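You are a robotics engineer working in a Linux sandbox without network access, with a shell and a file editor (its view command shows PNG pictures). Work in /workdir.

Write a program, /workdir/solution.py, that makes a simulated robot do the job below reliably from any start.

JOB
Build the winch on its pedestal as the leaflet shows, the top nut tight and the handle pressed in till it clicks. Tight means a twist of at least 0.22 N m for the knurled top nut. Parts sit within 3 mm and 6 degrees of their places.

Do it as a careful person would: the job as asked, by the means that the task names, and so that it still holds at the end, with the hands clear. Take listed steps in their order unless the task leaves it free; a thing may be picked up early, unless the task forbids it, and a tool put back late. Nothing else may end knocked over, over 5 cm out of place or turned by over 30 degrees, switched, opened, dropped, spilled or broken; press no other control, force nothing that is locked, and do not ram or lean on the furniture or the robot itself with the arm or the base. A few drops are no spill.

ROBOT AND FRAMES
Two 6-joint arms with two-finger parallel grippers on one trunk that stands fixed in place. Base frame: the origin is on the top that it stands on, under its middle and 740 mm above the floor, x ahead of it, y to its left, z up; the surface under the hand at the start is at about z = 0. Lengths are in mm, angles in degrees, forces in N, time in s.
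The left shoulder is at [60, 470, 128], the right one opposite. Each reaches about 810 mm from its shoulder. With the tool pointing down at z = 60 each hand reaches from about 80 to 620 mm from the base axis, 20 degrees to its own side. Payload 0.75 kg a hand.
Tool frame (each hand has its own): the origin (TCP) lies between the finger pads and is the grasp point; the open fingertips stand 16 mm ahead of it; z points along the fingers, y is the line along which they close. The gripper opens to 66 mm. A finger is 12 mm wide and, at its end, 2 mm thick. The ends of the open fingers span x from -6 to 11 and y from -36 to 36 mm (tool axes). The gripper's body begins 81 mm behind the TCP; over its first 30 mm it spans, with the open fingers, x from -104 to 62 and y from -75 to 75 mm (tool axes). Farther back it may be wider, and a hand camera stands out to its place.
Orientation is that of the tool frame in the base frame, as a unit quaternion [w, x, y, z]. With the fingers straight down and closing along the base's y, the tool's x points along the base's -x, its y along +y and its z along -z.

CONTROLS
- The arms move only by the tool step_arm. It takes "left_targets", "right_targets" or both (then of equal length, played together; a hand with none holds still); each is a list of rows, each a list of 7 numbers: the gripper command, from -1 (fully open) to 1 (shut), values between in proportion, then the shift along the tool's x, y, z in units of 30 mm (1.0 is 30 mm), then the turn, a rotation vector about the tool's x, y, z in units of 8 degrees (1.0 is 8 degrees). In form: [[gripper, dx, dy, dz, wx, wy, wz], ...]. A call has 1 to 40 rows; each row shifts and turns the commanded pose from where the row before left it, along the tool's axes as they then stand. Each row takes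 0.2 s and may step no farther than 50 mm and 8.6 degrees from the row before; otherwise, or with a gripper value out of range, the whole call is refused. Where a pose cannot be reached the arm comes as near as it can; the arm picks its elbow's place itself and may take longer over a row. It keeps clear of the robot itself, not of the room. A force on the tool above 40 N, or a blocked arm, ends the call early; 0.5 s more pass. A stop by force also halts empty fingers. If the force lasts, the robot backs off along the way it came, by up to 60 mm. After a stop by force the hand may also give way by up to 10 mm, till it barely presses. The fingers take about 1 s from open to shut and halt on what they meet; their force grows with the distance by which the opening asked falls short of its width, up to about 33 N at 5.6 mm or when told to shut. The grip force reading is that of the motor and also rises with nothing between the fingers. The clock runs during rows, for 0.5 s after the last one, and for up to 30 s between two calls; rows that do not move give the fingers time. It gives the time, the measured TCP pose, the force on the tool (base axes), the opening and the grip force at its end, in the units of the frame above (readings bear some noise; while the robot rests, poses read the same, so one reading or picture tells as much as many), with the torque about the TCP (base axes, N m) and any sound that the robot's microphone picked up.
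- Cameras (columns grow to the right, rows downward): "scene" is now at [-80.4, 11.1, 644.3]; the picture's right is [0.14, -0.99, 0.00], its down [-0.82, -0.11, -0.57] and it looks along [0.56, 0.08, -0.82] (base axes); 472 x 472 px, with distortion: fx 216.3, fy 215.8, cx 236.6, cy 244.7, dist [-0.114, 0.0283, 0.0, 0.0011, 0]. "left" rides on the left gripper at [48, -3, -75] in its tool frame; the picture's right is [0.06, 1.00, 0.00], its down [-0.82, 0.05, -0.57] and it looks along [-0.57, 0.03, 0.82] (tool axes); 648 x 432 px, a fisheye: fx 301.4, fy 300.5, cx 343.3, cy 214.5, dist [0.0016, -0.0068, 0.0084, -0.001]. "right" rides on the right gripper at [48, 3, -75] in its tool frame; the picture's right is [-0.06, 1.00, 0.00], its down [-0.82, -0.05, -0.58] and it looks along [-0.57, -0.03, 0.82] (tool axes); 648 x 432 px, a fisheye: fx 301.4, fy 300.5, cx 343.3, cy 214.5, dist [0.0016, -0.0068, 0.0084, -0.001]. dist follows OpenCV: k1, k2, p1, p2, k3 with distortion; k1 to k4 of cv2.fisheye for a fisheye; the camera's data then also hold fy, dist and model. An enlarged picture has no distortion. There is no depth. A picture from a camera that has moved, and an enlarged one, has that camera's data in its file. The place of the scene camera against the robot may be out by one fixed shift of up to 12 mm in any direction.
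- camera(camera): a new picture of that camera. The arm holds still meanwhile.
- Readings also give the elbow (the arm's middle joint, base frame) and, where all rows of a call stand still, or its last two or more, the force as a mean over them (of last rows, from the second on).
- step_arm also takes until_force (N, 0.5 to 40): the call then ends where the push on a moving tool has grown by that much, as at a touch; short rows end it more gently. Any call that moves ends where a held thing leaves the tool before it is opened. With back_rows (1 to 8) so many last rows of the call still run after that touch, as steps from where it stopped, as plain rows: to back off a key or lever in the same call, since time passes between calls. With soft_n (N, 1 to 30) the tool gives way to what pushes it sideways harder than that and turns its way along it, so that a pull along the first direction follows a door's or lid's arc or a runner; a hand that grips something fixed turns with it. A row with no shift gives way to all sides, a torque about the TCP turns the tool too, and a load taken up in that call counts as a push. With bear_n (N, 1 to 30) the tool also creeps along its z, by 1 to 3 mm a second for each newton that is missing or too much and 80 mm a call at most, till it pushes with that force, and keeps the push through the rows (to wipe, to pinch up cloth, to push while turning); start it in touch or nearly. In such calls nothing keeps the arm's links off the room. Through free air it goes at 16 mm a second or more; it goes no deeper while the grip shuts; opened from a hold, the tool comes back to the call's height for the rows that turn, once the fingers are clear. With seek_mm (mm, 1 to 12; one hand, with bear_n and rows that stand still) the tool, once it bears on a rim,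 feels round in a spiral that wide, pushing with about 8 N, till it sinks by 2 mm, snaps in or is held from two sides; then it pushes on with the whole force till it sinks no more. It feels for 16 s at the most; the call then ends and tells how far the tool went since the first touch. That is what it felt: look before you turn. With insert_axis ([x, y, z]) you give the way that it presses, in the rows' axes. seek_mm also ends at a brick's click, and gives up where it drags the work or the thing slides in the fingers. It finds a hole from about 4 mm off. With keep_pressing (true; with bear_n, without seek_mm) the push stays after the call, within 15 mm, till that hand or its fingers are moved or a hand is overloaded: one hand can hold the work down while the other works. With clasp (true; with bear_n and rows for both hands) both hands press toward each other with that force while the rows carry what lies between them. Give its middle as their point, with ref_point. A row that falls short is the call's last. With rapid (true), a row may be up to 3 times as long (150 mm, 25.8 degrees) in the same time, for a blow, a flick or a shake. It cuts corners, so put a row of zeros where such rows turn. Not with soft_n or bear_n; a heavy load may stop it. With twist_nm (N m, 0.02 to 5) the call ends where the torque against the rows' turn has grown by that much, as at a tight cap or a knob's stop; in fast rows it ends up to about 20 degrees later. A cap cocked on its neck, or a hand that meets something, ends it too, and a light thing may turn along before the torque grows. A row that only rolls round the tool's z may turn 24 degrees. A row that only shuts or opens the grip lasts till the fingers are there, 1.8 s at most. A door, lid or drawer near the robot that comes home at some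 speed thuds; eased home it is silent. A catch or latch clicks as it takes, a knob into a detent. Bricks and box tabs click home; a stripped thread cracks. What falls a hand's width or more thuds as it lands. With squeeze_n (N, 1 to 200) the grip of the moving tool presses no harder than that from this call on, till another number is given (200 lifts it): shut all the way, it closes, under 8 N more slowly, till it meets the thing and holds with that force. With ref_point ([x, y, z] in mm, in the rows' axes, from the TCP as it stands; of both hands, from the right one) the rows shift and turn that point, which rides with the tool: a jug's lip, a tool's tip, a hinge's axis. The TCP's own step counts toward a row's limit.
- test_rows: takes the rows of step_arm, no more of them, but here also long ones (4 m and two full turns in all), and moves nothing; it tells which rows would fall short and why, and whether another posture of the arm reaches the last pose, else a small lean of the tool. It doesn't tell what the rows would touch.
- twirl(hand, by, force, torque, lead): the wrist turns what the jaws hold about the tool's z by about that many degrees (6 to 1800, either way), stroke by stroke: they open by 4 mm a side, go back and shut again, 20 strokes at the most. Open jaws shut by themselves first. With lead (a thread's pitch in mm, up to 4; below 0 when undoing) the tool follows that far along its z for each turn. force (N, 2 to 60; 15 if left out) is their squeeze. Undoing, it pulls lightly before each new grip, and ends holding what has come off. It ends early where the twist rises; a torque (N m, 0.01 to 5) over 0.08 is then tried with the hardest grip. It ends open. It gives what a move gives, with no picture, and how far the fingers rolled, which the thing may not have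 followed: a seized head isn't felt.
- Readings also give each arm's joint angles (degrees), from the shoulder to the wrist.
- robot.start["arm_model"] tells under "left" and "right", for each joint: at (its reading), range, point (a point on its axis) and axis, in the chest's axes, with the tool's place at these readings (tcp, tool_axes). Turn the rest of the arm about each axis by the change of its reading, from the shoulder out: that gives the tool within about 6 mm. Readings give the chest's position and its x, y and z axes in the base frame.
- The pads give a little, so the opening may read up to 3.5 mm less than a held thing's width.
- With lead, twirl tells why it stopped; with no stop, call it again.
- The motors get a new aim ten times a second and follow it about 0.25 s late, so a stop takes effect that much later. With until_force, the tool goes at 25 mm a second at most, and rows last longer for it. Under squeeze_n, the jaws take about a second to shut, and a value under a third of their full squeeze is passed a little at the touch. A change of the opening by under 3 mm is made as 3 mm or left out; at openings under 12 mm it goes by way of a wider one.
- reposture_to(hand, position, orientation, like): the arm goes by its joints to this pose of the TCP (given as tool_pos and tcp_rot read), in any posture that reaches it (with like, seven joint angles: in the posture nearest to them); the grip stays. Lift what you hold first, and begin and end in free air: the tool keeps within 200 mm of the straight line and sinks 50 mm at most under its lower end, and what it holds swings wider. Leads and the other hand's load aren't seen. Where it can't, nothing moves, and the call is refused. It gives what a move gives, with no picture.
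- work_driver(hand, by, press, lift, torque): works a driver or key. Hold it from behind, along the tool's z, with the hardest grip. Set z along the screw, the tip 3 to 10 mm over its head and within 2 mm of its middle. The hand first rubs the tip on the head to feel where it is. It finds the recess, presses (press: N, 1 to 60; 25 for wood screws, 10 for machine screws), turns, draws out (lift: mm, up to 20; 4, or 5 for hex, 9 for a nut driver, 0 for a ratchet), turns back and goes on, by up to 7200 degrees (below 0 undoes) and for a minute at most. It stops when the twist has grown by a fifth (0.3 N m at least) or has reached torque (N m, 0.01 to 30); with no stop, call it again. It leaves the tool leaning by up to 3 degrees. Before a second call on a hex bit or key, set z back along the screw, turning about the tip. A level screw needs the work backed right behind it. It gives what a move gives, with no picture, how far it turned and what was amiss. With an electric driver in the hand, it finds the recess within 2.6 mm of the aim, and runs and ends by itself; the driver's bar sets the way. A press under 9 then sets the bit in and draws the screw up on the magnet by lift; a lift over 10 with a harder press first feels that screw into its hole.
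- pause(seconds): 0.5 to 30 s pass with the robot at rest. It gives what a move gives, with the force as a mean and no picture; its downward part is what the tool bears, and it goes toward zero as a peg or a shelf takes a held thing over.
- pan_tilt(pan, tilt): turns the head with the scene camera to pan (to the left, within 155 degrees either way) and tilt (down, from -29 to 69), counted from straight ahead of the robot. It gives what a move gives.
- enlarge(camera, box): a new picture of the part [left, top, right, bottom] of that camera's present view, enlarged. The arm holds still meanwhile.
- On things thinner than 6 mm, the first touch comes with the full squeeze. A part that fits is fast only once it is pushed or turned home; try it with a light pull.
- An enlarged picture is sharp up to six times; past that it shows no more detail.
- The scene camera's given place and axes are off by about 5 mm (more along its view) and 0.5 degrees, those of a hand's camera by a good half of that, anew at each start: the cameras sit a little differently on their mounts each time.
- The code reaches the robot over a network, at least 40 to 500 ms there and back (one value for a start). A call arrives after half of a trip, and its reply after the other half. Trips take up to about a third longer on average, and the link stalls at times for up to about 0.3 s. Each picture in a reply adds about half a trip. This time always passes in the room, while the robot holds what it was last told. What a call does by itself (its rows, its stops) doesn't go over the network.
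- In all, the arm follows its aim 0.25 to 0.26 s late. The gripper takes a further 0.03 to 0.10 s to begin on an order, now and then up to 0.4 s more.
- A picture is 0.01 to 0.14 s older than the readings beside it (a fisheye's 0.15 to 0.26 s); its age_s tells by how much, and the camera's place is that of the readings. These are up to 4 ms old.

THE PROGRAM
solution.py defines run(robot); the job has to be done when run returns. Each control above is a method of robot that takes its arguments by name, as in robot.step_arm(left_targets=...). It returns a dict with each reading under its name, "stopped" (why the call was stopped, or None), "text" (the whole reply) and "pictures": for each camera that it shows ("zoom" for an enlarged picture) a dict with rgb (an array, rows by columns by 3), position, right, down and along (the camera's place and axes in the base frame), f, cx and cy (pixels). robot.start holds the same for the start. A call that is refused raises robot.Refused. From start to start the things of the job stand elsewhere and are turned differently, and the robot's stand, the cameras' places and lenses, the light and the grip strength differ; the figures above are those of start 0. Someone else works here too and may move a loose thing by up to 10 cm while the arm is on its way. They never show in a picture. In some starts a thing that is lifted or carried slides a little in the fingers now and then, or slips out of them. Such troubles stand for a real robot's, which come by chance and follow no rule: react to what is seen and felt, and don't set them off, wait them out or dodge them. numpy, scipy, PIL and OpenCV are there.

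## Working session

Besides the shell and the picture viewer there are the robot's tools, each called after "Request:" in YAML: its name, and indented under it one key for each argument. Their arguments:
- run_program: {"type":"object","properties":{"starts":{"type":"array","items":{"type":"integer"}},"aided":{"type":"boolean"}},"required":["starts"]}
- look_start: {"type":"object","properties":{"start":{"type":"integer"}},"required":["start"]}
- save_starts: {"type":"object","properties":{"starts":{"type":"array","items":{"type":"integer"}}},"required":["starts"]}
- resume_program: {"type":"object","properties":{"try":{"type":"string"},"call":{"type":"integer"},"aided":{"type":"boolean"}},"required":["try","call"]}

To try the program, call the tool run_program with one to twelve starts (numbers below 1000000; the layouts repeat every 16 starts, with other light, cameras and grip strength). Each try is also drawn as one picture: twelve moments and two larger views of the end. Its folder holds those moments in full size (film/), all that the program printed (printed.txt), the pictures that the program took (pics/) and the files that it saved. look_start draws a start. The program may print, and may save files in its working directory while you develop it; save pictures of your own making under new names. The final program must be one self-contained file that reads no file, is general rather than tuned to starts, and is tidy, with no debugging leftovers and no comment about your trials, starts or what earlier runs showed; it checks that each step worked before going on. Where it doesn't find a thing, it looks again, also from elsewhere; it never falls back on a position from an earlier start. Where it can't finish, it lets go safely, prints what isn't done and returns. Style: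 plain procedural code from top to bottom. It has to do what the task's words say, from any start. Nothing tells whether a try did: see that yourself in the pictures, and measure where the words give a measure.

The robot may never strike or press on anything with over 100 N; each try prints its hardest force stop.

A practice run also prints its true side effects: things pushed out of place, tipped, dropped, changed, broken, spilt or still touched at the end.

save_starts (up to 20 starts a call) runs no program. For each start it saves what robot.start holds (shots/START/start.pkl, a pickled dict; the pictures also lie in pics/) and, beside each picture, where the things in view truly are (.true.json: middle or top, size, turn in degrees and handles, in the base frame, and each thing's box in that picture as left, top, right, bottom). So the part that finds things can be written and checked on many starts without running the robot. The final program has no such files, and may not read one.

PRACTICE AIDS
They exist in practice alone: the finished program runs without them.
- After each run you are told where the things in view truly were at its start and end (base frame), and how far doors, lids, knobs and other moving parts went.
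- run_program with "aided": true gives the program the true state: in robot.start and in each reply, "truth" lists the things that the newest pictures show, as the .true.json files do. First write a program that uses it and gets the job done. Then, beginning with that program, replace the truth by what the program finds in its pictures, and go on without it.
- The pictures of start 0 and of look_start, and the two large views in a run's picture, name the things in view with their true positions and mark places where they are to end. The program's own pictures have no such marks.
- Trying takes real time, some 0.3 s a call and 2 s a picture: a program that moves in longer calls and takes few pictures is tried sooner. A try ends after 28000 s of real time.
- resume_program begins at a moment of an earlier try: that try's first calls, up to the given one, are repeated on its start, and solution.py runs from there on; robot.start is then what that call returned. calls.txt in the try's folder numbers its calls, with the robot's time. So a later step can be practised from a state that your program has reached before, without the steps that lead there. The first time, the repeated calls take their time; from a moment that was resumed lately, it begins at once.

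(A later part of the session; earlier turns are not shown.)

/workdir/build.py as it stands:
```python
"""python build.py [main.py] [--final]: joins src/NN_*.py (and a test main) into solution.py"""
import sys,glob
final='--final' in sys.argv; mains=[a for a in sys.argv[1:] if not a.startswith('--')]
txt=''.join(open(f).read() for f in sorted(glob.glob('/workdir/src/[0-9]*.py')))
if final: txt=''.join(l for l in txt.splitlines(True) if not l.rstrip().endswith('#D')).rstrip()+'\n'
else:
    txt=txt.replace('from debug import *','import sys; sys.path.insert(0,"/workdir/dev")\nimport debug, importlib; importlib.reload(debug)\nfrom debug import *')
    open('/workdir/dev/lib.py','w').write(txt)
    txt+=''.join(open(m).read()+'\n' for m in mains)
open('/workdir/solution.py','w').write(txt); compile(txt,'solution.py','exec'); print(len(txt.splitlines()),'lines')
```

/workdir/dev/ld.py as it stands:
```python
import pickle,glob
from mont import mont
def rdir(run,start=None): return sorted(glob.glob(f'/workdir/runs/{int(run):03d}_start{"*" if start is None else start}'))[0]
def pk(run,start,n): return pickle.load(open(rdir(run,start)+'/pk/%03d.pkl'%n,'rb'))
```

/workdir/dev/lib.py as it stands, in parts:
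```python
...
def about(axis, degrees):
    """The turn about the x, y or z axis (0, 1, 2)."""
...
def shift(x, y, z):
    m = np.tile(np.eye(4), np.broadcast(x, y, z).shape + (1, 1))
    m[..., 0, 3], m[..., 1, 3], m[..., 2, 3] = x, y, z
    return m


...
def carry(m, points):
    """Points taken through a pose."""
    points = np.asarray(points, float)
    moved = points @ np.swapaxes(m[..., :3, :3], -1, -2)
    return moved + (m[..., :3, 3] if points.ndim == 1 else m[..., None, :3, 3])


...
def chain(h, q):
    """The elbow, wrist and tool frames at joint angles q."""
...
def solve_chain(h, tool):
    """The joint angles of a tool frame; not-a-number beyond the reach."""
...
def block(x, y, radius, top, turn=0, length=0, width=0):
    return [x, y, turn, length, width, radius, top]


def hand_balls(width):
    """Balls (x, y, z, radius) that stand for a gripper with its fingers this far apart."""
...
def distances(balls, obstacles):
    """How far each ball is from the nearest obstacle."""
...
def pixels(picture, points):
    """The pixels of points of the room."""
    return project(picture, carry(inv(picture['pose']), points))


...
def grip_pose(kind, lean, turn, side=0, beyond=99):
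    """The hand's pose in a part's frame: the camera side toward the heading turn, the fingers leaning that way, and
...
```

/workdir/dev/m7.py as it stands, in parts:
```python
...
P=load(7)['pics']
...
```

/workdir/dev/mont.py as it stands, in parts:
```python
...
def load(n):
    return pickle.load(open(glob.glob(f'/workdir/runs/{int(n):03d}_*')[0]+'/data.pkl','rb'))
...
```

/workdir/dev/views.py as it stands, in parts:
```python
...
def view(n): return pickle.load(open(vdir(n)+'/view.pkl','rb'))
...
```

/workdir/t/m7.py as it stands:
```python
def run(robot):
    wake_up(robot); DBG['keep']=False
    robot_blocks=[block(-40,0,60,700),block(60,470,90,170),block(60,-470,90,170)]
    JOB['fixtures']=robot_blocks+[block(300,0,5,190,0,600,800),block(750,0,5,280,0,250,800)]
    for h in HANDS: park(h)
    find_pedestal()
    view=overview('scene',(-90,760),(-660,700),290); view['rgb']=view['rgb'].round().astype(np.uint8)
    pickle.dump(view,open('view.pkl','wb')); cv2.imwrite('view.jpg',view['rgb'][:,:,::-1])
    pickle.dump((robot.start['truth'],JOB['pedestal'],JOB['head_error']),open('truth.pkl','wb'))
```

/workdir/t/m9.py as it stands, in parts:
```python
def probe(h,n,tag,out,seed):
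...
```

```bash
cd /workdir && cat > /tmp/p.py <<'E'
import sys; sys.path.insert(0,'/workdir/dev')
from lib import *
out=pickle.load(open('/workdir/runs/033_start2/probe.pkl','rb'))
fail=[];ok=[]
for w,t in out:
    m=re.search(r"row (\d+): the arm would meet",t)
    k=int(m.group(1))-1 if m else len(w)
    if m and k>8: fail.append(w[k]); ok+=list(w[max(8,k-3):k])
    elif not m and 'every' in t: ok+=list(w[8::3])+[w[-1]]
fail=np.array(fail); ok=np.array(ok)
def feats(q):
    e,wr,T=chain('right',q); B=hand_balls(66); P=carry(T,B[:,:3]); r=B[:,3]
    sh=np.array([60,-470,128.])
    f={}
    f['base']=np.min(distances(np.dstack([P,np.broadcast_to(r,P.shape[:2])])+(0,0,1000,0),[block(60,-470,0,1100)]),1)
    f['sh']=(norm(P-sh,axis=2)-r).min(1)
    f['mast']=(norm(P[...,:2],axis=2)-r).min(1)
    f['mast2']=(norm(P[...,:2]-np.stack([-P[...,2]*86/630,0*P[...,2]],-1),axis=2)-r).min(1)
    up=np.stack([sh*(1-k)+e[:,:3,3]*k for k in np.linspace(0,1,12)],1)
    f['upper']=(norm(P[:,:,None]-up[:,None],axis=3)-r[:,None]).min((1,2))
    fo=np.stack([wr[:,:3,3]*(1-k)+e[:,:3,3]*k for k in np.linspace(0.1,1,12)],1)
    f['fore']=(norm(P[:,:-4,None]-fo[:,None],axis=3)-r[:-4,None]).min((1,2))
    return f
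F=feats(fail); O=feats(ok)
for k in O: print(k,'ok percentiles',np.percentile(O[k],[0,0.5,2,5,10]))
A=np.array([F[k] for k in F]).T
print(list(F))
for a,q in sorted(zip(A.tolist(),fail.tolist()),key=lambda x:min(x[0][0]-100,x[0][2]-50))[::-1][:45]: print(np.round(a),np.round(q))
T=shift(139,-280,0)@about(2,-128+80)@grip_pose('cage',-40,0); 
for sp in range(0,360,30):
    T=shift(139,-280,0)@about(2,sp)@grip_pose('cage',-40,0); q=solve_chain('right',T); print(sp,q.round(),chain('right',q)[1][:3,3].round(),[int(v[0]) for v in feats(q[None]).values()])
E
python /tmp/p.py
```

```text
base ok percentiles [  48.72   65.64   79.45   97.   1001.7 ]
sh ok percentiles [ 32.79  53.79  67.86  85.93 117.89]
mast ok percentiles [-19.43   2.11   9.23  28.85  52.54]
mast2 ok percentiles [ 0.45  5.3  24.58 46.11 69.87]
upper ok percentiles [ 32.79  52.12  61.49  84.06 115.55]
fore ok percentiles [23.33 33.93 36.95 42.2  46.  ]
['base', 'sh', 'mast', 'mast2', 'upper', 'fore']
[1074.   98.  434.  444.   98.   61.] [ -1. -21. 143.  11.  81.  22.]
[1015.  115.  364.  365.  115.   72.] [  5. -10. 157.  56.  51.  45.]
[1034.   90.  363.  371.   90.   70.] [ 35. -23. 154. -31.  55. -68.]
[1024.   92.  358.  364.   92.   76.] [ 20. -29. 160.  33.  37. 103.]
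[1184.   64.  346.  353.   46.   40.] [ 43. -57. 139.  18. 116.  46.]
[1024.  111.  332.  340.  111.   68.] [ 43. -11. 146. -20.  64. -35.]
[1074.  119.  321.  331.  119.   61.] [ 38. -17. 140.   7.  82.  15.]
[1003.   66.  321.  324.   59.   75.] [  24.   -1.  170.  132.   47. -170.]
[1015.  108.  310.  316.  101.   75.] [ 71. -18. 164. -66.  42. -53.]
[1075.  120.  308.  318.  120.   58.] [ 44.  -7. 136.   3.  91.   4.]
[1014.  120.  304.  312.  120.   81.] [  47.  -17.  154.  -13.   18. -159.]
[1082.   91.  244.  249.   86.   58.] [  65.  -19.  145.   29.   84. -143.]
[1022.  100.  233.  236.  100.   69.] [105. -11. 154. -44.  61. 140.]
[1074.  118.  228.  225.  113.   62.] [118. -19. 141.  -2.  83.  -4.]
[1034.   97.  224.  227.   97.   71.] [103. -25. 151.   0.  54. -53.]
[1025.  109.  217.  218.  109.   70.] [129. -11. 154. -48.  58. -43.]
[1082.  102.  181.  188.   98.   56.] [ 97. -11. 138.  -8.  92. 171.]
[110. 107. 193. 207. 104.  56.] [ 80.  -2. 141. -30.  90. 156.]
[105.  99. 301. 305.  97.  58.] [  31.   -2.  144.   31.   87. -157.]
[104. 110. 310. 314. 110.  74.] [ 52. -14. 154. -36.  45. -63.]
[101.  75. 316. 323.  51.  45.] [   3.  -46.  152.   43.  109. -127.]
[1034.  319.   51.   56.  251.   69.] [ 80.  16. 108.  30.  56.  80.]
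[1005.  272.   49.   52.  214.   76.] [107.  12. 129. -68.  37. -64.]
[ 96.  84. 375. 382.  84.  62.] [ 16. -26. 147.  20.  76.  45.]
[ 93.  94. 312. 328.  94.  66.] [ 53. -15. 152. -39.  68. 138.]
[ 93.  90. 268. 273.  90.  65.] [ 44. -14. 151.  36.  70.  39.]
[ 91.  74. 262. 267.  71.  71.] [112. -17. 170. -80.  55. 147.]
[ 90.  82. 359. 371.  82.  67.] [  20.  -31.  150.   -0.   61. -105.]
[ 90.  73. 425. 434.  73.  67.] [ -1. -43. 152.   0.  71.  -5.]
[ 89.  89. 335. 345.  89.  61.] [ 32. -23. 144.  10.  82.  20.]
[ 88.  73. 255. 259.  73.  61.] [  84.  -34.  150.   24.   75. -119.]
[ 87.  59. 330. 339.  49.  65.] [  49.  -46.  153.   -0.   72. -158.]
[ 87.  87. 326. 332.  87.  74.] [ 44. -27. 157.   0.  50.  17.]
[ 87.  82. 271. 289.  82.  59.] [ 72. -26. 145. -14.  83. 149.]
[ 87.  87. 351. 358.  87.  74.] [ 33. -27. 157.   0.  50.  18.]
[ 87.  62. 333. 341.  49.  51.] [ 77. -48. 159. -49.  95. 121.]
[ 85.  74. 319. 338.  70.  58.] [ 52. -23. 148. -27.  85. 145.]
[ 84.  80. 256. 263.  80.  70.] [  72.  -28.  153.   -0.   55. -109.]
[ 84.  77. 450. 457.  77.  59.] [-11. -28. 146.  17.  82.  37.]
[ 84.  74. 242. 245.  74.  68.] [ 79. -31. 155.  29.  61.  74.]
[ 83.  83. 410. 417.  83.  72.] [ -18.  -36.  166.   53.   49. -107.]
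[1044.  304.   32.   39.  241.   77.] [ 86.  11. 113.  22.  36. 132.]
[ 82.  59. 308. 312.  53.  48.] [  59.  -48.  149.   32.  103. -126.]
[ 81.  78. 238. 242.  78.  66.] [  66.  -23.  156.   44.   65. -128.]
[ 81.  80. 262. 270.  80.  60.] [ 68. -25. 146. -11.  82. -24.]
0 [  42.    8.  134.   27.   72. -154.] [ 272. -280.  182.] [1010, 165, 268, 276, 160, 64]
30 [  53.   13.  126.   15.   79. -165.] [ 254. -213.  182.] [1010, 189, 237, 244, 154, 62]
60 [  65.   15.  122.    3.   83. -177.] [ 206. -165.  182.] [1010, 198, 203, 210, 157, 61]
90 [ 76.  14. 124.  -9.  81. 171.] [ 139. -147.  182.] [1010, 193, 154, 175, 154, 61]
120 [ 88.  10. 130. -21.  76. 159.] [  72. -165.  182.] [1010, 181, 127, 140, 156, 63]
150 [ 98.   4. 140. -33.  68. 150.] [  24. -213.  182.] [1010, 146, 169, 172, 143, 66]
180 [106.  -5. 152. -47.  57. 141.] [   6. -280.  182.] [1010, 121, 211, 214, 121, 70]
210 [106. -18. 165. -65.  44. 129.] [  24. -347.  182.] [1010, 101, 243, 247, 97, 74]
240 [ 81. -34. 174. -80.  13.  96.] [  72. -395.  182.] [1010, 56, 276, 279, 49, 81]
270 [  36.  -27.  170.   74.   33. -118.] [ 139. -413.  182.] [88, 75, 290, 291, 69, 77]
300 [  27.  -11.  158.   55.   51. -136.] [ 206. -395.  182.] [95, 106, 303, 304, 106, 72]
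330 [  32.   -0.  145.   40.   63. -145.] [ 254. -347.  182.] [1010, 130, 286, 288, 129, 68]
```

```bash
cd /workdir && grep -n -E " 52[4-8](\.| )" runs/020_start2/calls.txt | cut -c1-400 | head; python - <<'E'
import pickle,sys
sys.path.insert(0,'/workdir/dev')
from lib import *
p=pickle.load(open('/workdir/runs/020_start2/pk/039.pkl','rb')); print(p['q'], p['camera'])
e,w,T=chain('right',p['q']); print(e[:3,3],w[:3,3],T)
p=pickle.load(open('/workdir/runs/020_start2/pk/038.pkl','rb')); print(p['q'], p['camera'])
E
```

```text
253:253 524.3 s step_arm
254:254 524.6 s enlarge
255:255 526.5 s step_arm
256:256 527.5 s step_arm
257:257 528.5 s step_arm
[  28.71  -12.31  151.3    42.78   61.59 -135.73] right
[  55.3  -472.58  433.89] [ 227.96 -377.99  207.53] [[   0.57   -0.69   -0.44  139.9 ]
 [  -0.53   -0.72    0.44 -290.  ]
 [  -0.62   -0.02   -0.78   51.  ]
 [   0.      0.      0.      1.  ]]
[  67.06  -28.55  145.01   -5.63   55.32 -131.59] right
```

```bash
cd /workdir && cat >> /tmp/p.py <<'E'
print('-----')
def sel(q): 
    f=feats(q); return q[(f['mast']>110)&(f['sh']<190)]
fail=sel(fail); ok=sel(ok); print(len(fail),len(ok))
from scipy.optimize import differential_evolution
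def model(p,q):
    T=chain('right',q)[2]
    # hand capsules along z: fingers (r p0), body sphere centre (p1,0,p2) r p3 ; base: cylinder r p4 top p5 ; sphere at the shoulder r p6
    C=np.array([(0,0,0,p[0]),(0,0,-40,p[7]),(p[1],0,p[2],p[3]),(p[8],0,-100,p[9])]); P=carry(T,C[:,:3])
    rad=norm(P[...,:2]-(60,-470),axis=2)
    d1=np.hypot(np.maximum(rad-p[4],0),np.maximum(P[...,2]-p[5],0))-C[:,3]
    d2=norm(P-(60,-470,128),axis=2)-p[6]-C[:,3]
    return np.minimum(d1,d2).min(1)
def cost(p): return np.mean(np.maximum(model(p,fail)+2,0))+np.mean(np.maximum(2-model(p,ok),0))*2
r=differential_evolution(cost,[(10,60),(-40,40),(-140,-60),(30,120),(60,130),(0,200),(30,130),(20,90),(-100,60),(10,70)],seed=0,maxiter=150,tol=1e-3)
print(r.x,r.fun); print(np.sort(model(r.x,fail))[-12:]); print(np.sort(model(r.x,ok))[:20])
E
python /tmp/p.py | sed -n '/-----/,$p'
```

```text
-----
73 851
[  18.91   -3.47 -100.05   76.47  111.14   80.11   53.67   62.03  -99.73   17.03] 3.086737397394537
[-0.73 -0.33 -0.    0.11  0.13  1.99  2.23  2.39  2.91  4.52  4.68 14.42]
[-28.83 -25.77 -24.62 -24.56 -23.98 -23.34 -22.71 -21.75 -20.51 -19.79 -19.66 -19.09 -18.17 -16.5  -16.22 -16.22 -15.9  -15.77 -14.84 -14.34]
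```

Request:
save_starts:
  starts: [101,2202,30303,4044,55555,606,70707,8888,99999,123456,234567,345678,456789,567890,678901,789012,890123,901234,16,33]

```text
shots/101: start.pkl, pics/000_scene.true.json, pics/000_right.true.json, pics/000_left.true.json
shots/2202: start.pkl, pics/000_scene.true.json, pics/000_right.true.json, pics/000_left.true.json
shots/30303: start.pkl, pics/000_scene.true.json, pics/000_right.true.json, pics/000_left.true.json
shots/4044: start.pkl, pics/000_scene.true.json, pics/000_right.true.json, pics/000_left.true.json
shots/55555: start.pkl, pics/000_scene.true.json, pics/000_right.true.json, pics/000_left.true.json
shots/606: start.pkl, pics/000_scene.true.json, pics/000_right.true.json, pics/000_left.true.json
shots/70707: start.pkl, pics/000_scene.true.json, pics/000_right.true.json, pics/000_left.true.json
shots/8888: start.pkl, pics/000_scene.true.json, pics/000_right.true.json, pics/000_left.true.json
shots/99999: start.pkl, pics/000_scene.true.json, pics/000_right.true.json, pics/000_left.true.json
shots/123456: start.pkl, pics/000_scene.true.json, pics/000_right.true.json, pics/000_left.true.json
shots/234567: start.pkl, pics/000_scene.true.json, pics/000_right.true.json, pics/000_left.true.json
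shots/345678: start.pkl, pics/000_scene.true.json, pics/000_right.true.json, pics/000_left.true.json
shots/456789: start.pkl, pics/000_scene.true.json, pics/000_right.true.json, pics/000_left.true.json
shots/567890: start.pkl, pics/000_scene.true.json, pics/000_right.true.json, pics/000_left.true.json
shots/678901: start.pkl, pics/000_scene.true.json, pics/000_right.true.json, pics/000_left.true.json
shots/789012: start.pkl, pics/000_scene.true.json, pics/000_right.true.json, pics/000_left.true.json
shots/890123: start.pkl, pics/000_scene.true.json, pics/000_right.true.json, pics/000_left.true.json
shots/901234: start.pkl, pics/000_scene.true.json, pics/000_right.true.json, pics/000_left.true.json
shots/16: start.pkl, pics/000_scene.true.json, pics/000_right.true.json, pics/000_left.true.json
shots/33: start.pkl, pics/000_scene.true.json, pics/000_right.true.json, pics/000_left.true.json
```

```bash
cd /workdir && python - <<'E'
import pickle,cv2,numpy as np
ims=[]
for n in [101, 2202, 30303, 4044, 55555, 606, 70707, 8888, 99999, 123456, 234567, 345678, 456789, 567890, 678901, 789012, 890123, 901234, 16, 33]:
    s=pickle.load(open(f'shots/{n}/start.pkl','rb')); im=s['pictures']['scene']['rgb'][60:380].copy()
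    im=cv2.resize(im,None,fx=.8,fy=.8,interpolation=cv2.INTER_AREA); cv2.putText(im,'%d (%d)'%(n,n%16),(3,14),0,.5,(255,255,0)); ims.append(im)
cv2.imwrite('v/a.png',np.vstack([np.hstack(ims[i:i+5]) for i in range(0,20,5)])[:,:,::-1])
E
```

```text
(no output)
```

View /workdir/v/a.png

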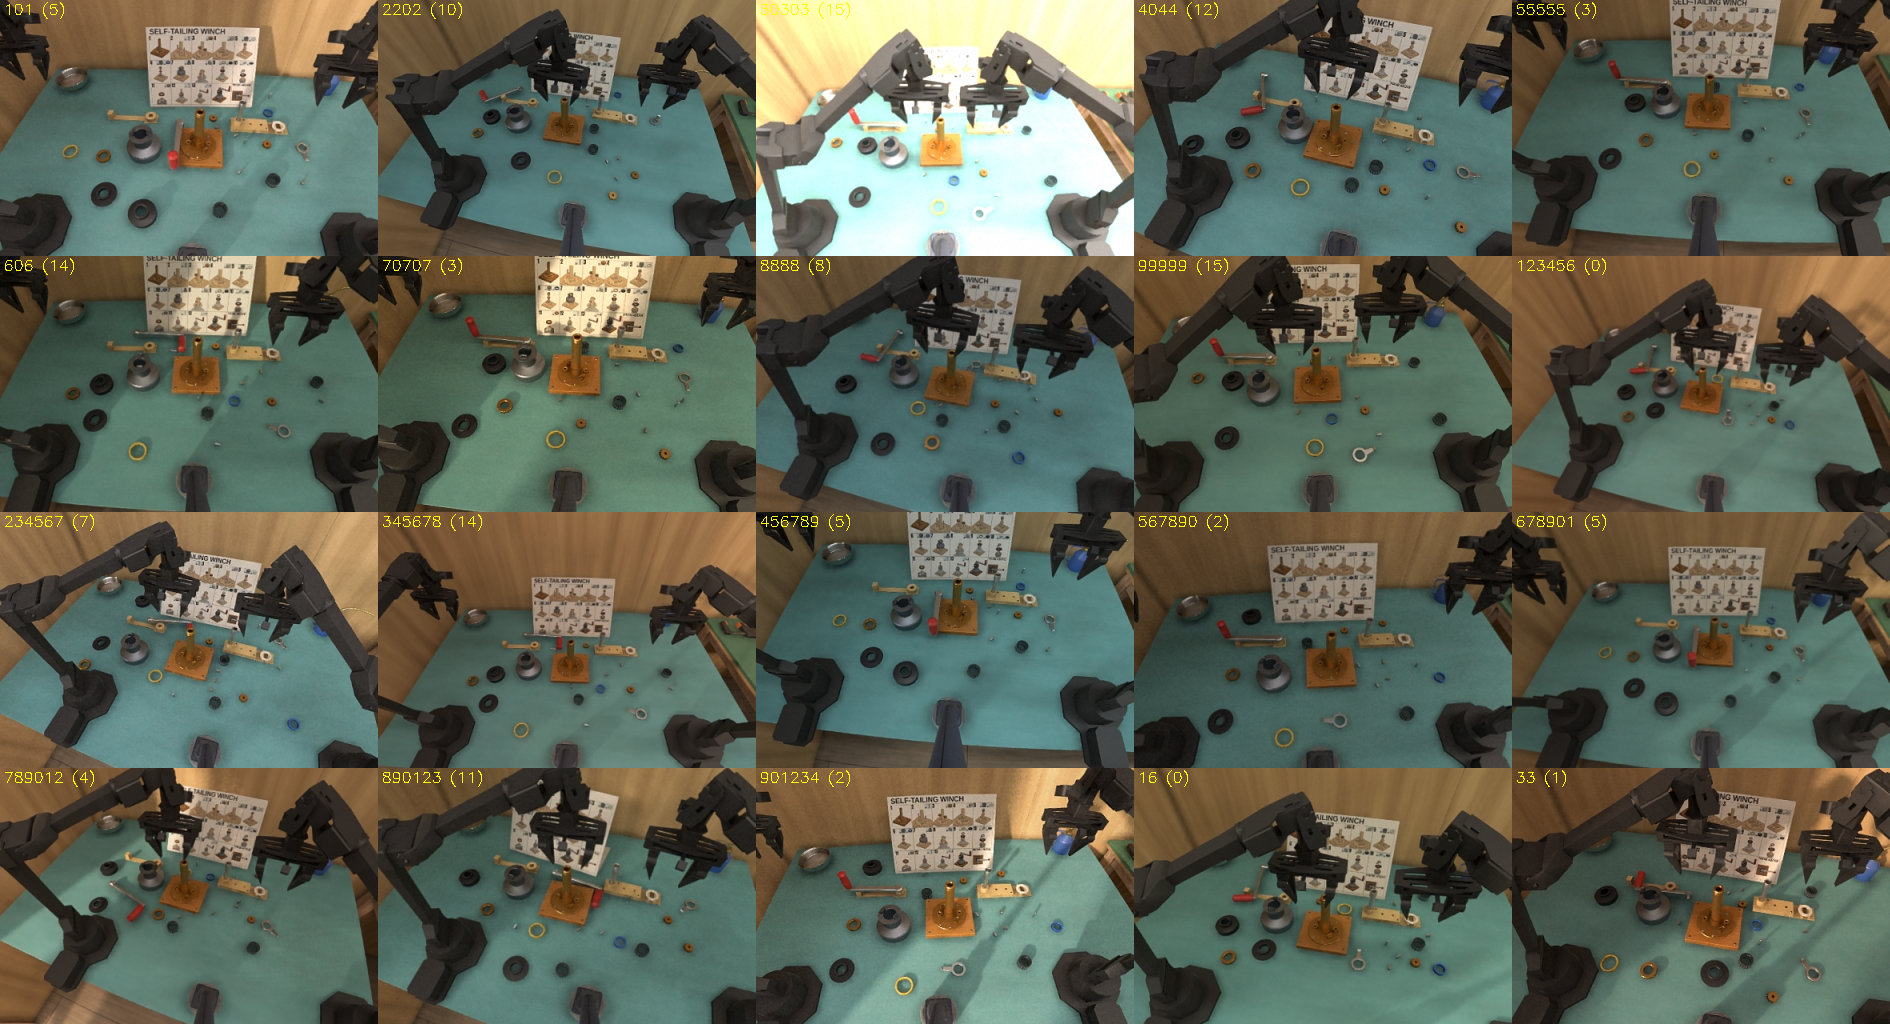

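```bash
cd /workdir
python - <<'E'
import pickle,cv2,numpy as np
s=pickle.load(open('/workdir/shots/30303/start.pkl','rb')); P=s['pictures']
cv2.imwrite('/workdir/v/a.png',np.hstack([P['scene']['rgb'][:432],P['left']['rgb'],P['right']['rgb']])[:,:,::-1])
E
python build.py t/aid.py t/m7.py
```

```text
1793 lines
```

Request:
run_program:
  starts: [30303,789012,901234,606,33,70707]
  aided: true

```text
start 30303: the program ran to its end; ended at 18 s after 22 calls; force stops 0; side effects: none; picture: runs/035_start30303/film.png
truly, at the start (base frame, mm): gear pin middle [539.0, 72.0, 15.0], turned -13.0 degrees; gear middle [495.0, 12.0, 6.0], turned -112.0 degrees; gear pin middle [552.0, -175.0, 15.0], turned -176.0 degrees; gear middle [262.0, -164.0, 6.0], turned -155.0 degrees; pawl middle [318.0, -145.0, 7.0], turned -52.0 degrees; pawl middle [263.0, 67.0, 7.0], turned -36.0 degrees; pawl middle [169.0, -198.0, 7.0], turned 98.0 degrees; pawl middle [510.0, -56.0, 7.0], turned 167.0 degrees; drum washer middle [495.0, -304.0, 15.0], turned -90.0 degrees; roller cage middle [476.0, -399.0, 12.0], turned -129.0 degrees; roller cage middle [215.0, -424.0, 12.0], turned -155.0 degrees; spacer middle [235.0, -47.0, 5.0], turned 64.0 degrees; drum middle [353.0, 197.0, 50.0], turned -94.0 degrees; deep jaw middle [407.0, 324.0, 17.0], turned -83.0 degrees; stripper ring middle [134.0, 13.0, 5.0], turned 82.0 degrees; flat jaw middle [175.0, 305.0, 8.0], turned -120.0 degrees
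truly, at the end (base frame, mm): gear pin middle [539.0, 72.0, 15.0], turned -13.0 degrees; gear middle [495.0, 12.0, 6.0], turned -112.0 degrees; gear middle [262.0, -164.0, 6.0], turned -155.0 degrees; pawl middle [318.0, -145.0, 7.0], turned -52.0 degrees; pawl middle [263.0, 67.0, 7.0], turned -36.0 degrees; pawl middle [169.0, -198.0, 7.0], turned 98.0 degrees; drum washer middle [495.0, -304.0, 15.0], turned -90.0 degrees; roller cage middle [476.0, -399.0, 12.0], turned -129.0 degrees; roller cage middle [215.0, -424.0, 12.0], turned -155.0 degrees; spacer middle [235.0, -47.0, 5.0], turned 64.0 degrees; drum middle [353.0, 197.0, 50.0], turned -94.0 degrees; deep jaw middle [407.0, 324.0, 17.0], turned -83.0 degrees; stripper ring middle [134.0, 13.0, 5.0], turned 82.0 degrees; flat jaw middle [175.0, 305.0, 8.0], turned -120.0 degrees; feeder arm middle [111.0, -143.0, 5.0], turned 22.0 degrees; spindle middle [495.0, -145.0, 65.0], turned -90.0 degrees

start 789012: the program ran to its end; ended at 14 s after 22 calls; force stops 0; side effects: none; picture: runs/035_start789012/film.png
truly, at the start (base frame, mm): gear pin middle [565.0, 206.0, 15.0], turned -99.0 degrees; gear middle [344.0, -91.0, 6.0], turned 3.0 degrees; gear middle [595.0, -87.0, 6.0], turned 132.0 degrees; pawl middle [386.0, -23.0, 7.0], turned -94.0 degrees; pawl middle [415.0, -28.0, 7.0], turned -38.0 degrees; pawl middle [324.0, 60.0, 7.0], turned -25.0 degrees; pawl middle [262.0, 182.0, 7.0], turned -45.0 degrees; drum washer middle [495.0, -104.0, 15.0], turned -90.0 degrees; roller cage middle [224.0, -116.0, 12.0], turned 78.0 degrees; roller cage middle [210.0, 189.0, 12.0], turned -78.0 degrees; spacer middle [512.0, 123.0, 5.0], turned -87.0 degrees; drum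 middle [405.0, 370.0, 50.0], turned -177.0 degrees; deep jaw middle [408.0, 603.0, 17.0], turned -154.0 degrees; stripper ring middle [497.0, 239.0, 5.0], turned -128.0 degrees; flat jaw middle [208.0, 532.0, 8.0], turned -7.0 degrees; feeder arm middle [328.0, -170.0, 5.0], turned -34.0 degrees
truly, at the end (base frame, mm): gear pin middle [565.0, 206.0, 15.0], turned -99.0 degrees; gear middle [344.0, -91.0, 6.0], turned 3.0 degrees; gear middle [595.0, -87.0, 6.0], turned 132.0 degrees; pawl middle [386.0, -23.0, 7.0], turned -94.0 degrees; pawl middle [415.0, -28.0, 7.0], turned -38.0 degrees; pawl middle [324.0, 60.0, 7.0], turned -25.0 degrees; pawl middle [262.0, 182.0, 7.0], turned -45.0 degrees; drum washer middle [495.0, -104.0, 15.0], turned -90.0 degrees; roller cage middle [224.0, -116.0, 12.0], turned 78.0 degrees; roller cage middle [210.0, 189.0, 12.0], turned -78.0 degrees; spacer middle [512.0, 123.0, 5.0], turned -87.0 degrees; drum middle [405.0, 370.0, 50.0], turned -177.0 degrees; deep jaw middle [408.0, 603.0, 17.0], turned -154.0 degrees; stripper ring middle [497.0, 239.0, 5.0], turned -128.0 degrees; flat jaw middle [208.0, 532.0, 8.0], turned -7.0 degrees; feeder arm middle [328.0, -170.0, 5.0], turned -34.0 degrees

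start 901234: the program ran to its end; ended at 12 s after 22 calls; force stops 0; side effects: none; picture: runs/035_start901234/film.png
truly, at the start (base frame, mm): gear pin middle [319.0, -367.0, 15.0], turned 167.0 degrees; gear middle [540.0, -288.0, 6.0], turned -173.0 degrees; gear pin middle [545.0, 47.0, 15.0], turned -89.0 degrees; gear middle [507.0, -121.0, 6.0], turned -17.0 degrees; pawl middle [272.0, -248.0, 7.0], turned 91.0 degrees; pawl middle [344.0, -246.0, 7.0], turned 6.0 degrees; pawl middle [334.0, -152.0, 7.0], turned -161.0 degrees; pawl middle [250.0, -204.0, 7.0], turned -159.0 degrees; drum washer middle [445.0, -354.0, 15.0], turned -90.0 degrees; roller cage middle [441.0, 31.0, 12.0], turned -104.0 degrees; roller cage middle [139.0, -280.0, 12.0], turned -128.0 degrees; spacer middle [267.0, -442.0, 5.0], turned -159.0 degrees; drum middle [299.0, 147.0, 50.0], turned 152.0 degrees; deep jaw middle [610.0, 273.0, 17.0], turned 4.0 degrees; stripper ring middle [88.0, 103.0, 5.0], turned 174.0 degrees; flat jaw middle [146.0, 311.0, 8.0], turned 63.0 degrees
truly, at the end (base frame, mm): gear pin middle [319.0, -367.0, 15.0], turned 167.0 degrees; gear middle [540.0, -288.0, 6.0], turned -173.0 degrees; gear pin middle [545.0, 47.0, 15.0], turned -89.0 degrees; gear middle [507.0, -121.0, 6.0], turned -17.0 degrees; pawl middle [272.0, -248.0, 7.0], turned 91.0 degrees; pawl middle [344.0, -246.0, 7.0], turned 6.0 degrees; pawl middle [334.0, -152.0, 7.0], turned -161.0 degrees; pawl middle [250.0, -204.0, 7.0], turned -159.0 degrees; drum washer middle [445.0, -354.0, 15.0], turned -90.0 degrees; roller cage middle [441.0, 31.0, 12.0], turned -104.0 degrees; roller cage middle [139.0, -280.0, 12.0], turned -128.0 degrees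; spacer middle [267.0, -442.0, 5.0], turned -159.0 degrees; drum middle [299.0, 147.0, 50.0], turned 152.0 degrees; deep jaw middle [610.0, 273.0, 17.0], turned 4.0 degrees; stripper ring middle [88.0, 103.0, 5.0], turned 174.0 degrees; flat jaw middle [146.0, 311.0, 8.0], turned 63.0 degrees

start 606: the program ran to its end; ended at 18 s after 22 calls; force stops 0; side effects: none; picture: runs/035_start606/film.png
truly, at the start (base frame, mm): gear pin middle [501.0, 93.0, 4.0], turned 170.0 degrees; gear middle [527.0, -77.0, 6.0], turned -149.0 degrees; gear pin middle [273.0, -8.0, 15.0], turned -23.0 degrees; gear middle [274.0, -267.0, 6.0], turned 58.0 degrees; pawl middle [284.0, -454.0, 7.0], turned 63.0 degrees; pawl middle [347.0, -167.0, 7.0], turned -90.0 degrees; pawl middle [405.0, -245.0, 7.0], turned 23.0 degrees; pawl middle [115.0, -70.0, 7.0], turned -101.0 degrees; drum washer middle [495.0, -304.0, 15.0], turned -90.0 degrees; roller cage middle [218.0, -39.0, 12.0], turned 169.0 degrees; roller cage middle [363.0, -455.0, 12.0], turned -42.0 degrees; spacer middle [275.0, -135.0, 5.0], turned 104.0 degrees; drum middle [364.0, 193.0, 50.0], turned -80.0 degrees; deep jaw middle [326.0, 346.0, 17.0], turned -84.0 degrees; stripper ring middle [85.0, 175.0, 5.0], turned 173.0 degrees; flat jaw middle [184.0, 338.0, 8.0], turned -104.0 degrees
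truly, at the end (base frame, mm): gear pin middle [501.0, 93.0, 4.0], turned 170.0 degrees; gear middle [527.0, -77.0, 6.0], turned -149.0 degrees; gear pin middle [273.0, -8.0, 15.0], turned -23.0 degrees; gear middle [274.0, -267.0, 6.0], turned 58.0 degrees; pawl middle [284.0, -454.0, 7.0], turned 63.0 degrees; pawl middle [347.0, -167.0, 7.0], turned -90.0 degrees; pawl middle [115.0, -70.0, 7.0], turned -101.0 degrees; drum washer middle [495.0, -304.0, 15.0], turned -90.0 degrees; roller cage middle [218.0, -39.0, 12.0], turned 169.0 degrees; roller cage middle [363.0, -455.0, 12.0], turned -42.0 degrees; spacer middle [275.0, -135.0, 5.0], turned 104.0 degrees; drum middle [364.0, 193.0, 50.0], turned -80.0 degrees; deep jaw middle [326.0, 346.0, 17.0], turned -84.0 degrees; stripper ring middle [85.0, 175.0, 5.0], turned 173.0 degrees; flat jaw middle [184.0, 338.0, 8.0], turned -104.0 degrees; feeder arm middle [171.0, -275.0, 5.0], turned 159.0 degrees

start 33: the program ran to its end; ended at 25 s after 22 calls; force stops 0; side effects: none; picture: runs/035_start33/film.png
truly, at the start (base frame, mm): gear pin middle [287.0, -99.0, 15.0], turned -4.0 degrees; gear middle [435.0, -32.0, 6.0], turned -163.0 degrees; gear pin middle [470.0, 75.0, 15.0], turned 6.0 degrees; gear middle [123.0, -144.0, 6.0], turned -110.0 degrees; pawl middle [481.0, 21.0, 7.0], turned -35.0 degrees; pawl middle [314.0, 170.0, 7.0], turned -18.0 degrees; pawl middle [362.0, -252.0, 7.0], turned 115.0 degrees; pawl middle [507.0, -26.0, 7.0], turned 158.0 degrees; drum washer middle [445.0, -254.0, 15.0], turned -90.0 degrees; roller cage middle [216.0, -61.0, 12.0], turned -11.0 degrees; roller cage middle [542.0, -284.0, 12.0], turned 161.0 degrees; spacer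 middle [357.0, -87.0, 5.0], turned 86.0 degrees; drum middle [350.0, 270.0, 50.0], turned -14.0 degrees; deep jaw middle [378.0, 467.0, 17.0], turned -54.0 degrees; stripper ring middle [130.0, 343.0, 5.0], turned 147.0 degrees; flat jaw middle [164.0, 25.0, 8.0], turned 94.0 degrees
truly, at the end (base frame, mm): gear pin middle [287.0, -99.0, 15.0], turned -4.0 degrees; gear middle [435.0, -32.0, 6.0], turned -163.0 degrees; gear pin middle [470.0, 75.0, 15.0], turned 6.0 degrees; gear middle [123.0, -144.0, 6.0], turned -110.0 degrees; pawl middle [481.0, 21.0, 7.0], turned -35.0 degrees; pawl middle [314.0, 170.0, 7.0], turned -18.0 degrees; pawl middle [362.0, -252.0, 7.0], turned 115.0 degrees; pawl middle [507.0, -26.0, 7.0], turned 158.0 degrees; drum washer middle [445.0, -254.0, 15.0], turned -90.0 degrees; roller cage middle [216.0, -61.0, 12.0], turned -11.0 degrees; roller cage middle [542.0, -284.0, 12.0], turned 161.0 degrees; spacer middle [357.0, -87.0, 5.0], turned 86.0 degrees; drum middle [350.0, 270.0, 50.0], turned -14.0 degrees; deep jaw middle [378.0, 467.0, 17.0], turned -54.0 degrees; stripper ring middle [130.0, 343.0, 5.0], turned 147.0 degrees; flat jaw middle [164.0, 25.0, 8.0], turned 94.0 degrees

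start 70707: the program ran to its end; ended at 17 s after 22 calls; force stops 0; side effects: none; picture: runs/035_start70707/film.png
truly, at the start (base frame, mm): gear pin middle [280.0, -337.0, 15.0], turned -103.0 degrees; gear middle [194.0, -27.0, 6.0], turned 163.0 degrees; gear pin middle [297.0, -362.0, 15.0], turned 86.0 degrees; gear middle [112.0, -277.0, 6.0], turned -21.0 degrees; pawl middle [434.0, -148.0, 7.0], turned -93.0 degrees; pawl middle [313.0, -212.0, 7.0], turned -157.0 degrees; pawl middle [273.0, 43.0, 7.0], turned -75.0 degrees; pawl middle [184.0, -225.0, 7.0], turned 0.0 degrees; drum washer middle [495.0, -304.0, 15.0], turned -90.0 degrees; roller cage middle [505.0, -23.0, 12.0], turned 98.0 degrees; roller cage middle [275.0, -147.0, 12.0], turned 178.0 degrees; spacer middle [541.0, -396.0, 5.0], turned -115.0 degrees; drum middle [399.0, 168.0, 50.0], turned -88.0 degrees; deep jaw middle [408.0, 297.0, 17.0], turned -95.0 degrees; stripper ring middle [137.0, 46.0, 5.0], turned 179.0 degrees; flat jaw middle [161.0, 338.0, 8.0], turned -104.0 degrees
truly, at the end (base frame, mm): gear pin middle [280.0, -337.0, 15.0], turned -103.0 degrees; gear middle [194.0, -27.0, 6.0], turned 163.0 degrees; gear pin middle [297.0, -362.0, 15.0], turned 86.0 degrees; gear middle [112.0, -277.0, 6.0], turned -21.0 degrees; pawl middle [434.0, -148.0, 7.0], turned -93.0 degrees; pawl middle [313.0, -212.0, 7.0], turned -157.0 degrees; pawl middle [273.0, 43.0, 7.0], turned -75.0 degrees; pawl middle [184.0, -225.0, 7.0], turned 0.0 degrees; drum washer middle [495.0, -304.0, 15.0], turned -90.0 degrees; roller cage middle [505.0, -23.0, 12.0], turned 98.0 degrees; roller cage middle [275.0, -147.0, 12.0], turned 178.0 degrees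; spacer middle [541.0, -396.0, 5.0], turned -115.0 degrees; drum middle [399.0, 168.0, 50.0], turned -88.0 degrees; deep jaw middle [408.0, 297.0, 17.0], turned -95.0 degrees; stripper ring middle [137.0, 46.0, 5.0], turned 179.0 degrees; flat jaw middle [161.0, 338.0, 8.0], turned -104.0 degrees
```

View /workdir/v/a.png

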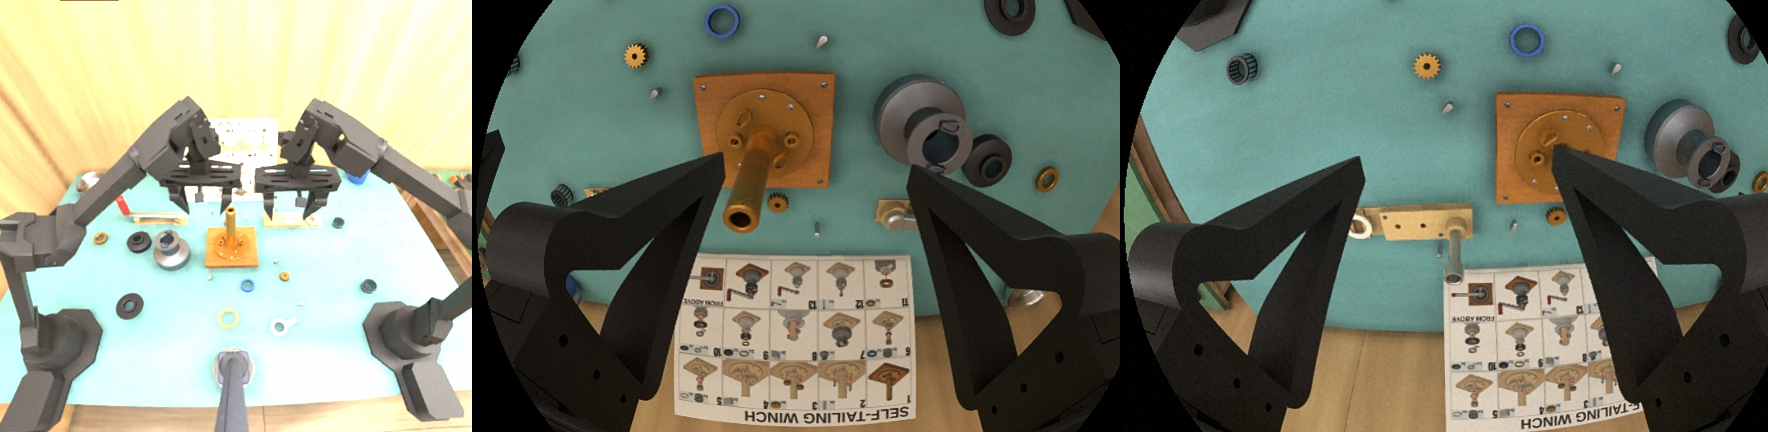

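```bash
cd /workdir && python - <<'E'
import cv2,numpy as np,glob
ims=[cv2.resize(cv2.imread(f),None,fx=.33,fy=.33,interpolation=cv2.INTER_AREA) for f in sorted(glob.glob('runs/035_*/view.jpg'))]
print(sorted(glob.glob('runs/035_*/view.jpg')))
cv2.imwrite('v/a.png',np.vstack([np.hstack(ims[:3]),np.hstack(ims[3:])]))
E
grep pedestal runs/035_*/log.txt | cut -c1-200
```

```text
['runs/035_start30303/view.jpg', 'runs/035_start33/view.jpg', 'runs/035_start606/view.jpg', 'runs/035_start70707/view.jpg', 'runs/035_start789012/view.jpg', 'runs/035_start901234/view.jpg']
runs/035_start30303/log.txt:[   9    0 p2] pedestal 380.0 -5.0 [-10.   0.] [371.71   0.28  11.29  -0.15   0.67  -0.32] 0.86 346
runs/035_start33/log.txt:[   9    0 p2] pedestal 320.0 55.0 [ 22. -20.] [329.89  42.51   6.39   0.25   0.16  -0.67] 0.82 346
runs/035_start606/log.txt:[   7    0 p2] pedestal 370.0 5.0 [ 24. -20.] [381.74  -8.72   3.39   0.18   0.26  -0.07] 0.85 346
runs/035_start70707/log.txt:[   6    0 p2] pedestal 370.0 15.0 [ 22. -22.] [381.02   2.96   6.27   0.08   0.54  -0.66] 0.88 346
runs/035_start789012/log.txt:[   8    0 p2] pedestal 385.0 225.0 [20.9  7.6] [369.42 207.87  11.54   0.13  -0.08   0.34] 0.79 340
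runs/035_start901234/log.txt:[   6    0 p2] pedestal 325.0 -30.0 [ 18. -18.] [336.13 -39.89   2.97   0.11   0.13   0.13] 0.91 346
```

View /workdir/v/a.png

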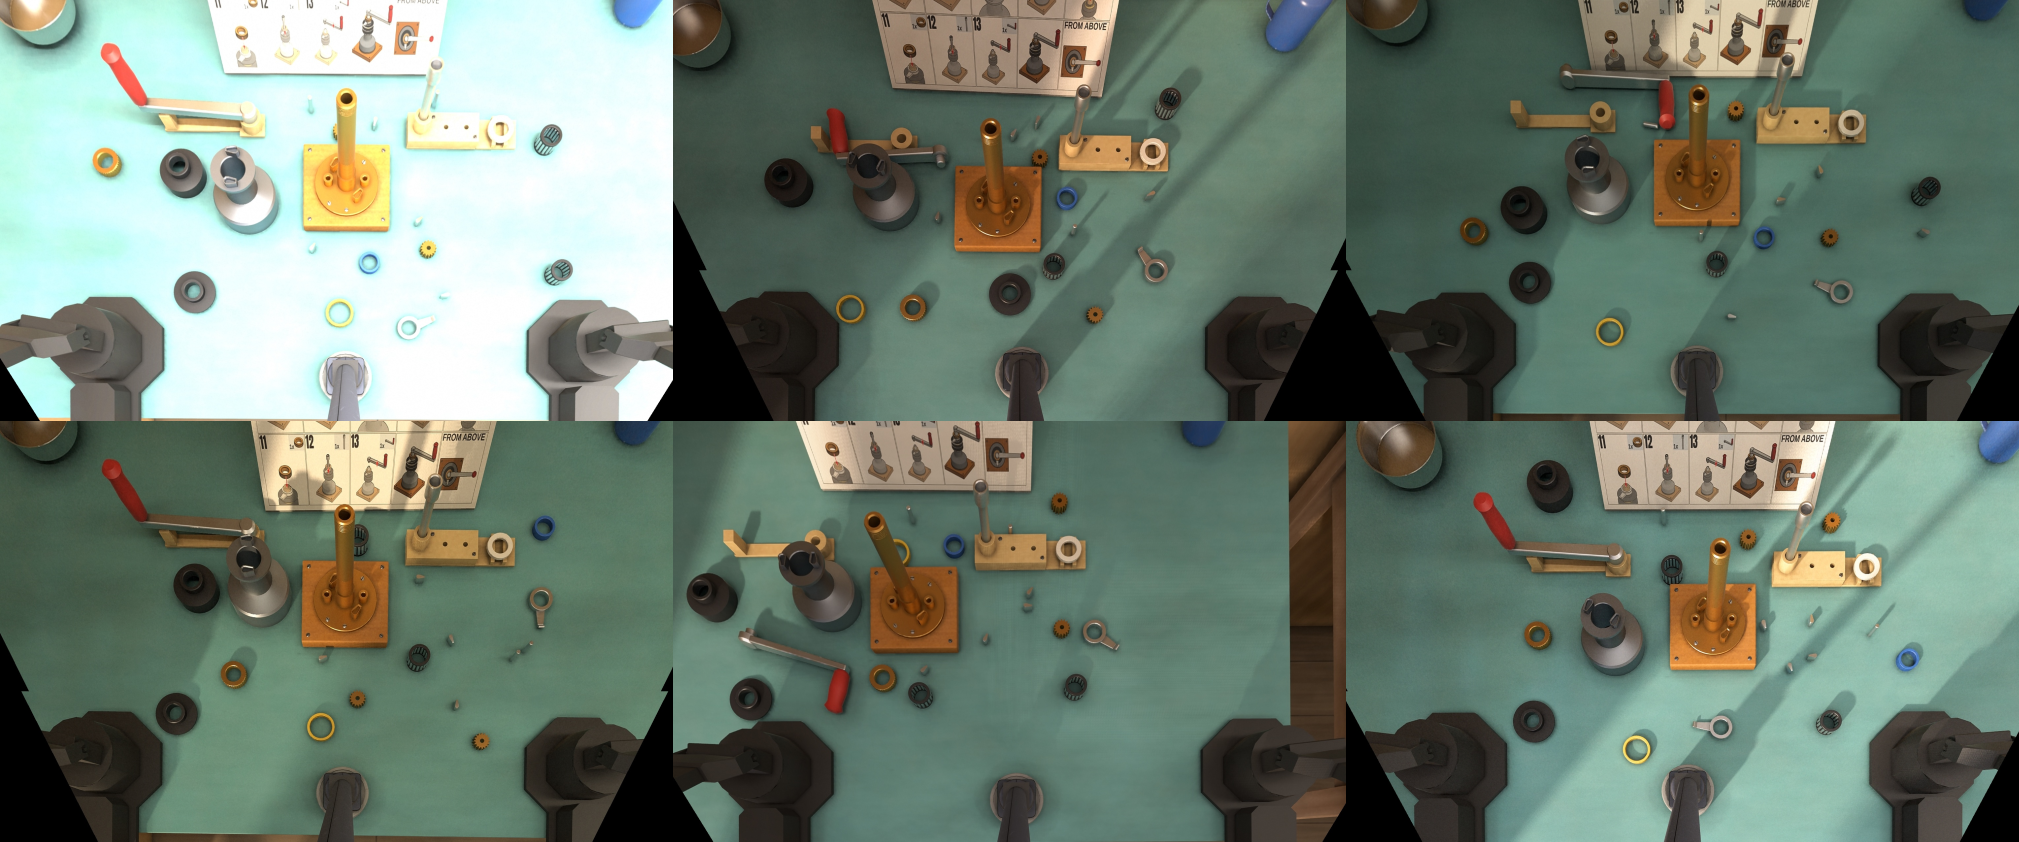

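```bash
cd /workdir
cat > dev/views.py <<'E'
import pickle,glob,numpy as np
HARD=[30303,789012,901234,606,33,70707]
ALL=list(range(16))+HARD
def vdir(n): return sorted(glob.glob(f'/workdir/runs/02[567]_start{n}')+glob.glob(f'/workdir/runs/035_start{n}'))[-1]
def view(n): return pickle.load(open(vdir(n)+'/view.pkl','rb'))
def truth(n): return pickle.load(open(vdir(n)+'/truth.pkl','rb'))
PED={0:(380,100),1:(330,50),2:(330,-50),3:(380,0),4:(380,200),5:(380,0),6:(330,50),7:(330,150),8:(380,100),9:(280,100),10:(380,100),11:(330,150),12:(330,100),13:(330,50),14:(380,0),15:(380,0)}
NAMES={'gear pin':'pin','drum washer':'washer','roller cage':'cage','stripper ring':'ring','feeder arm':'feeder','knurled top nut':'nut','lock-in handle':'handle'}
def things(n):
    """truth in the mosaic's frame: kind, centre, yaw, tilt, foot"""
    T,P,_=truth(n); out=[]; yaw=np.degrees(np.arctan2(P[1,0],P[0,0]))
    for t in T:
        c=P[:3,:3]@(np.array(t['centre'])-[*PED[n%16],0])+P[:3,3]
        out.append((NAMES.get(t['name'],t['name']),c,t['yaw']+yaw,t['tilt'],t['foot_top_z'][0]))
    return out
E
python - <<'E'
import sys; sys.path.insert(0,'/workdir/dev')
from lib import *
from views import *
ims=[]
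for n in (8,0,12,1,7,14,11,5):
    v=view(n); P=truth(n)[1]
    c=pixels(v,carry(P,(115,-304,10))).astype(int) if n==8 and not ims else pixels(v,carry(P,(90,170,10))).astype(int)
    if not ims:
        im=cv2.resize(v['rgb'][c[1]-75:c[1]+75,c[0]-75:c[0]+75],(500,500),interpolation=cv2.INTER_CUBIC)
    else: im=v['rgb'][c[1]-250:c[1]+250,max(c[0]-250,0)+(n in(11,5))*200:][:,:500]
    ims.append((255*(im/255.)**.7).astype(np.uint8))
cv2.imwrite('/workdir/v/a.png',np.vstack([np.hstack(ims[:4]),np.hstack(ims[4:])])[:,:,::-1])
print([t for t in truth(8)[0] if 'washer' in t['name']])
E
```

```text
[{'name': 'drum washer', 'centre': [494.0, -186.0, 14.0], 'size': [50.0, 50.0, 5.0], 'yaw': -91.0, 'tilt': 18, 'foot_top_z': [4.0, 24.0]}]
```

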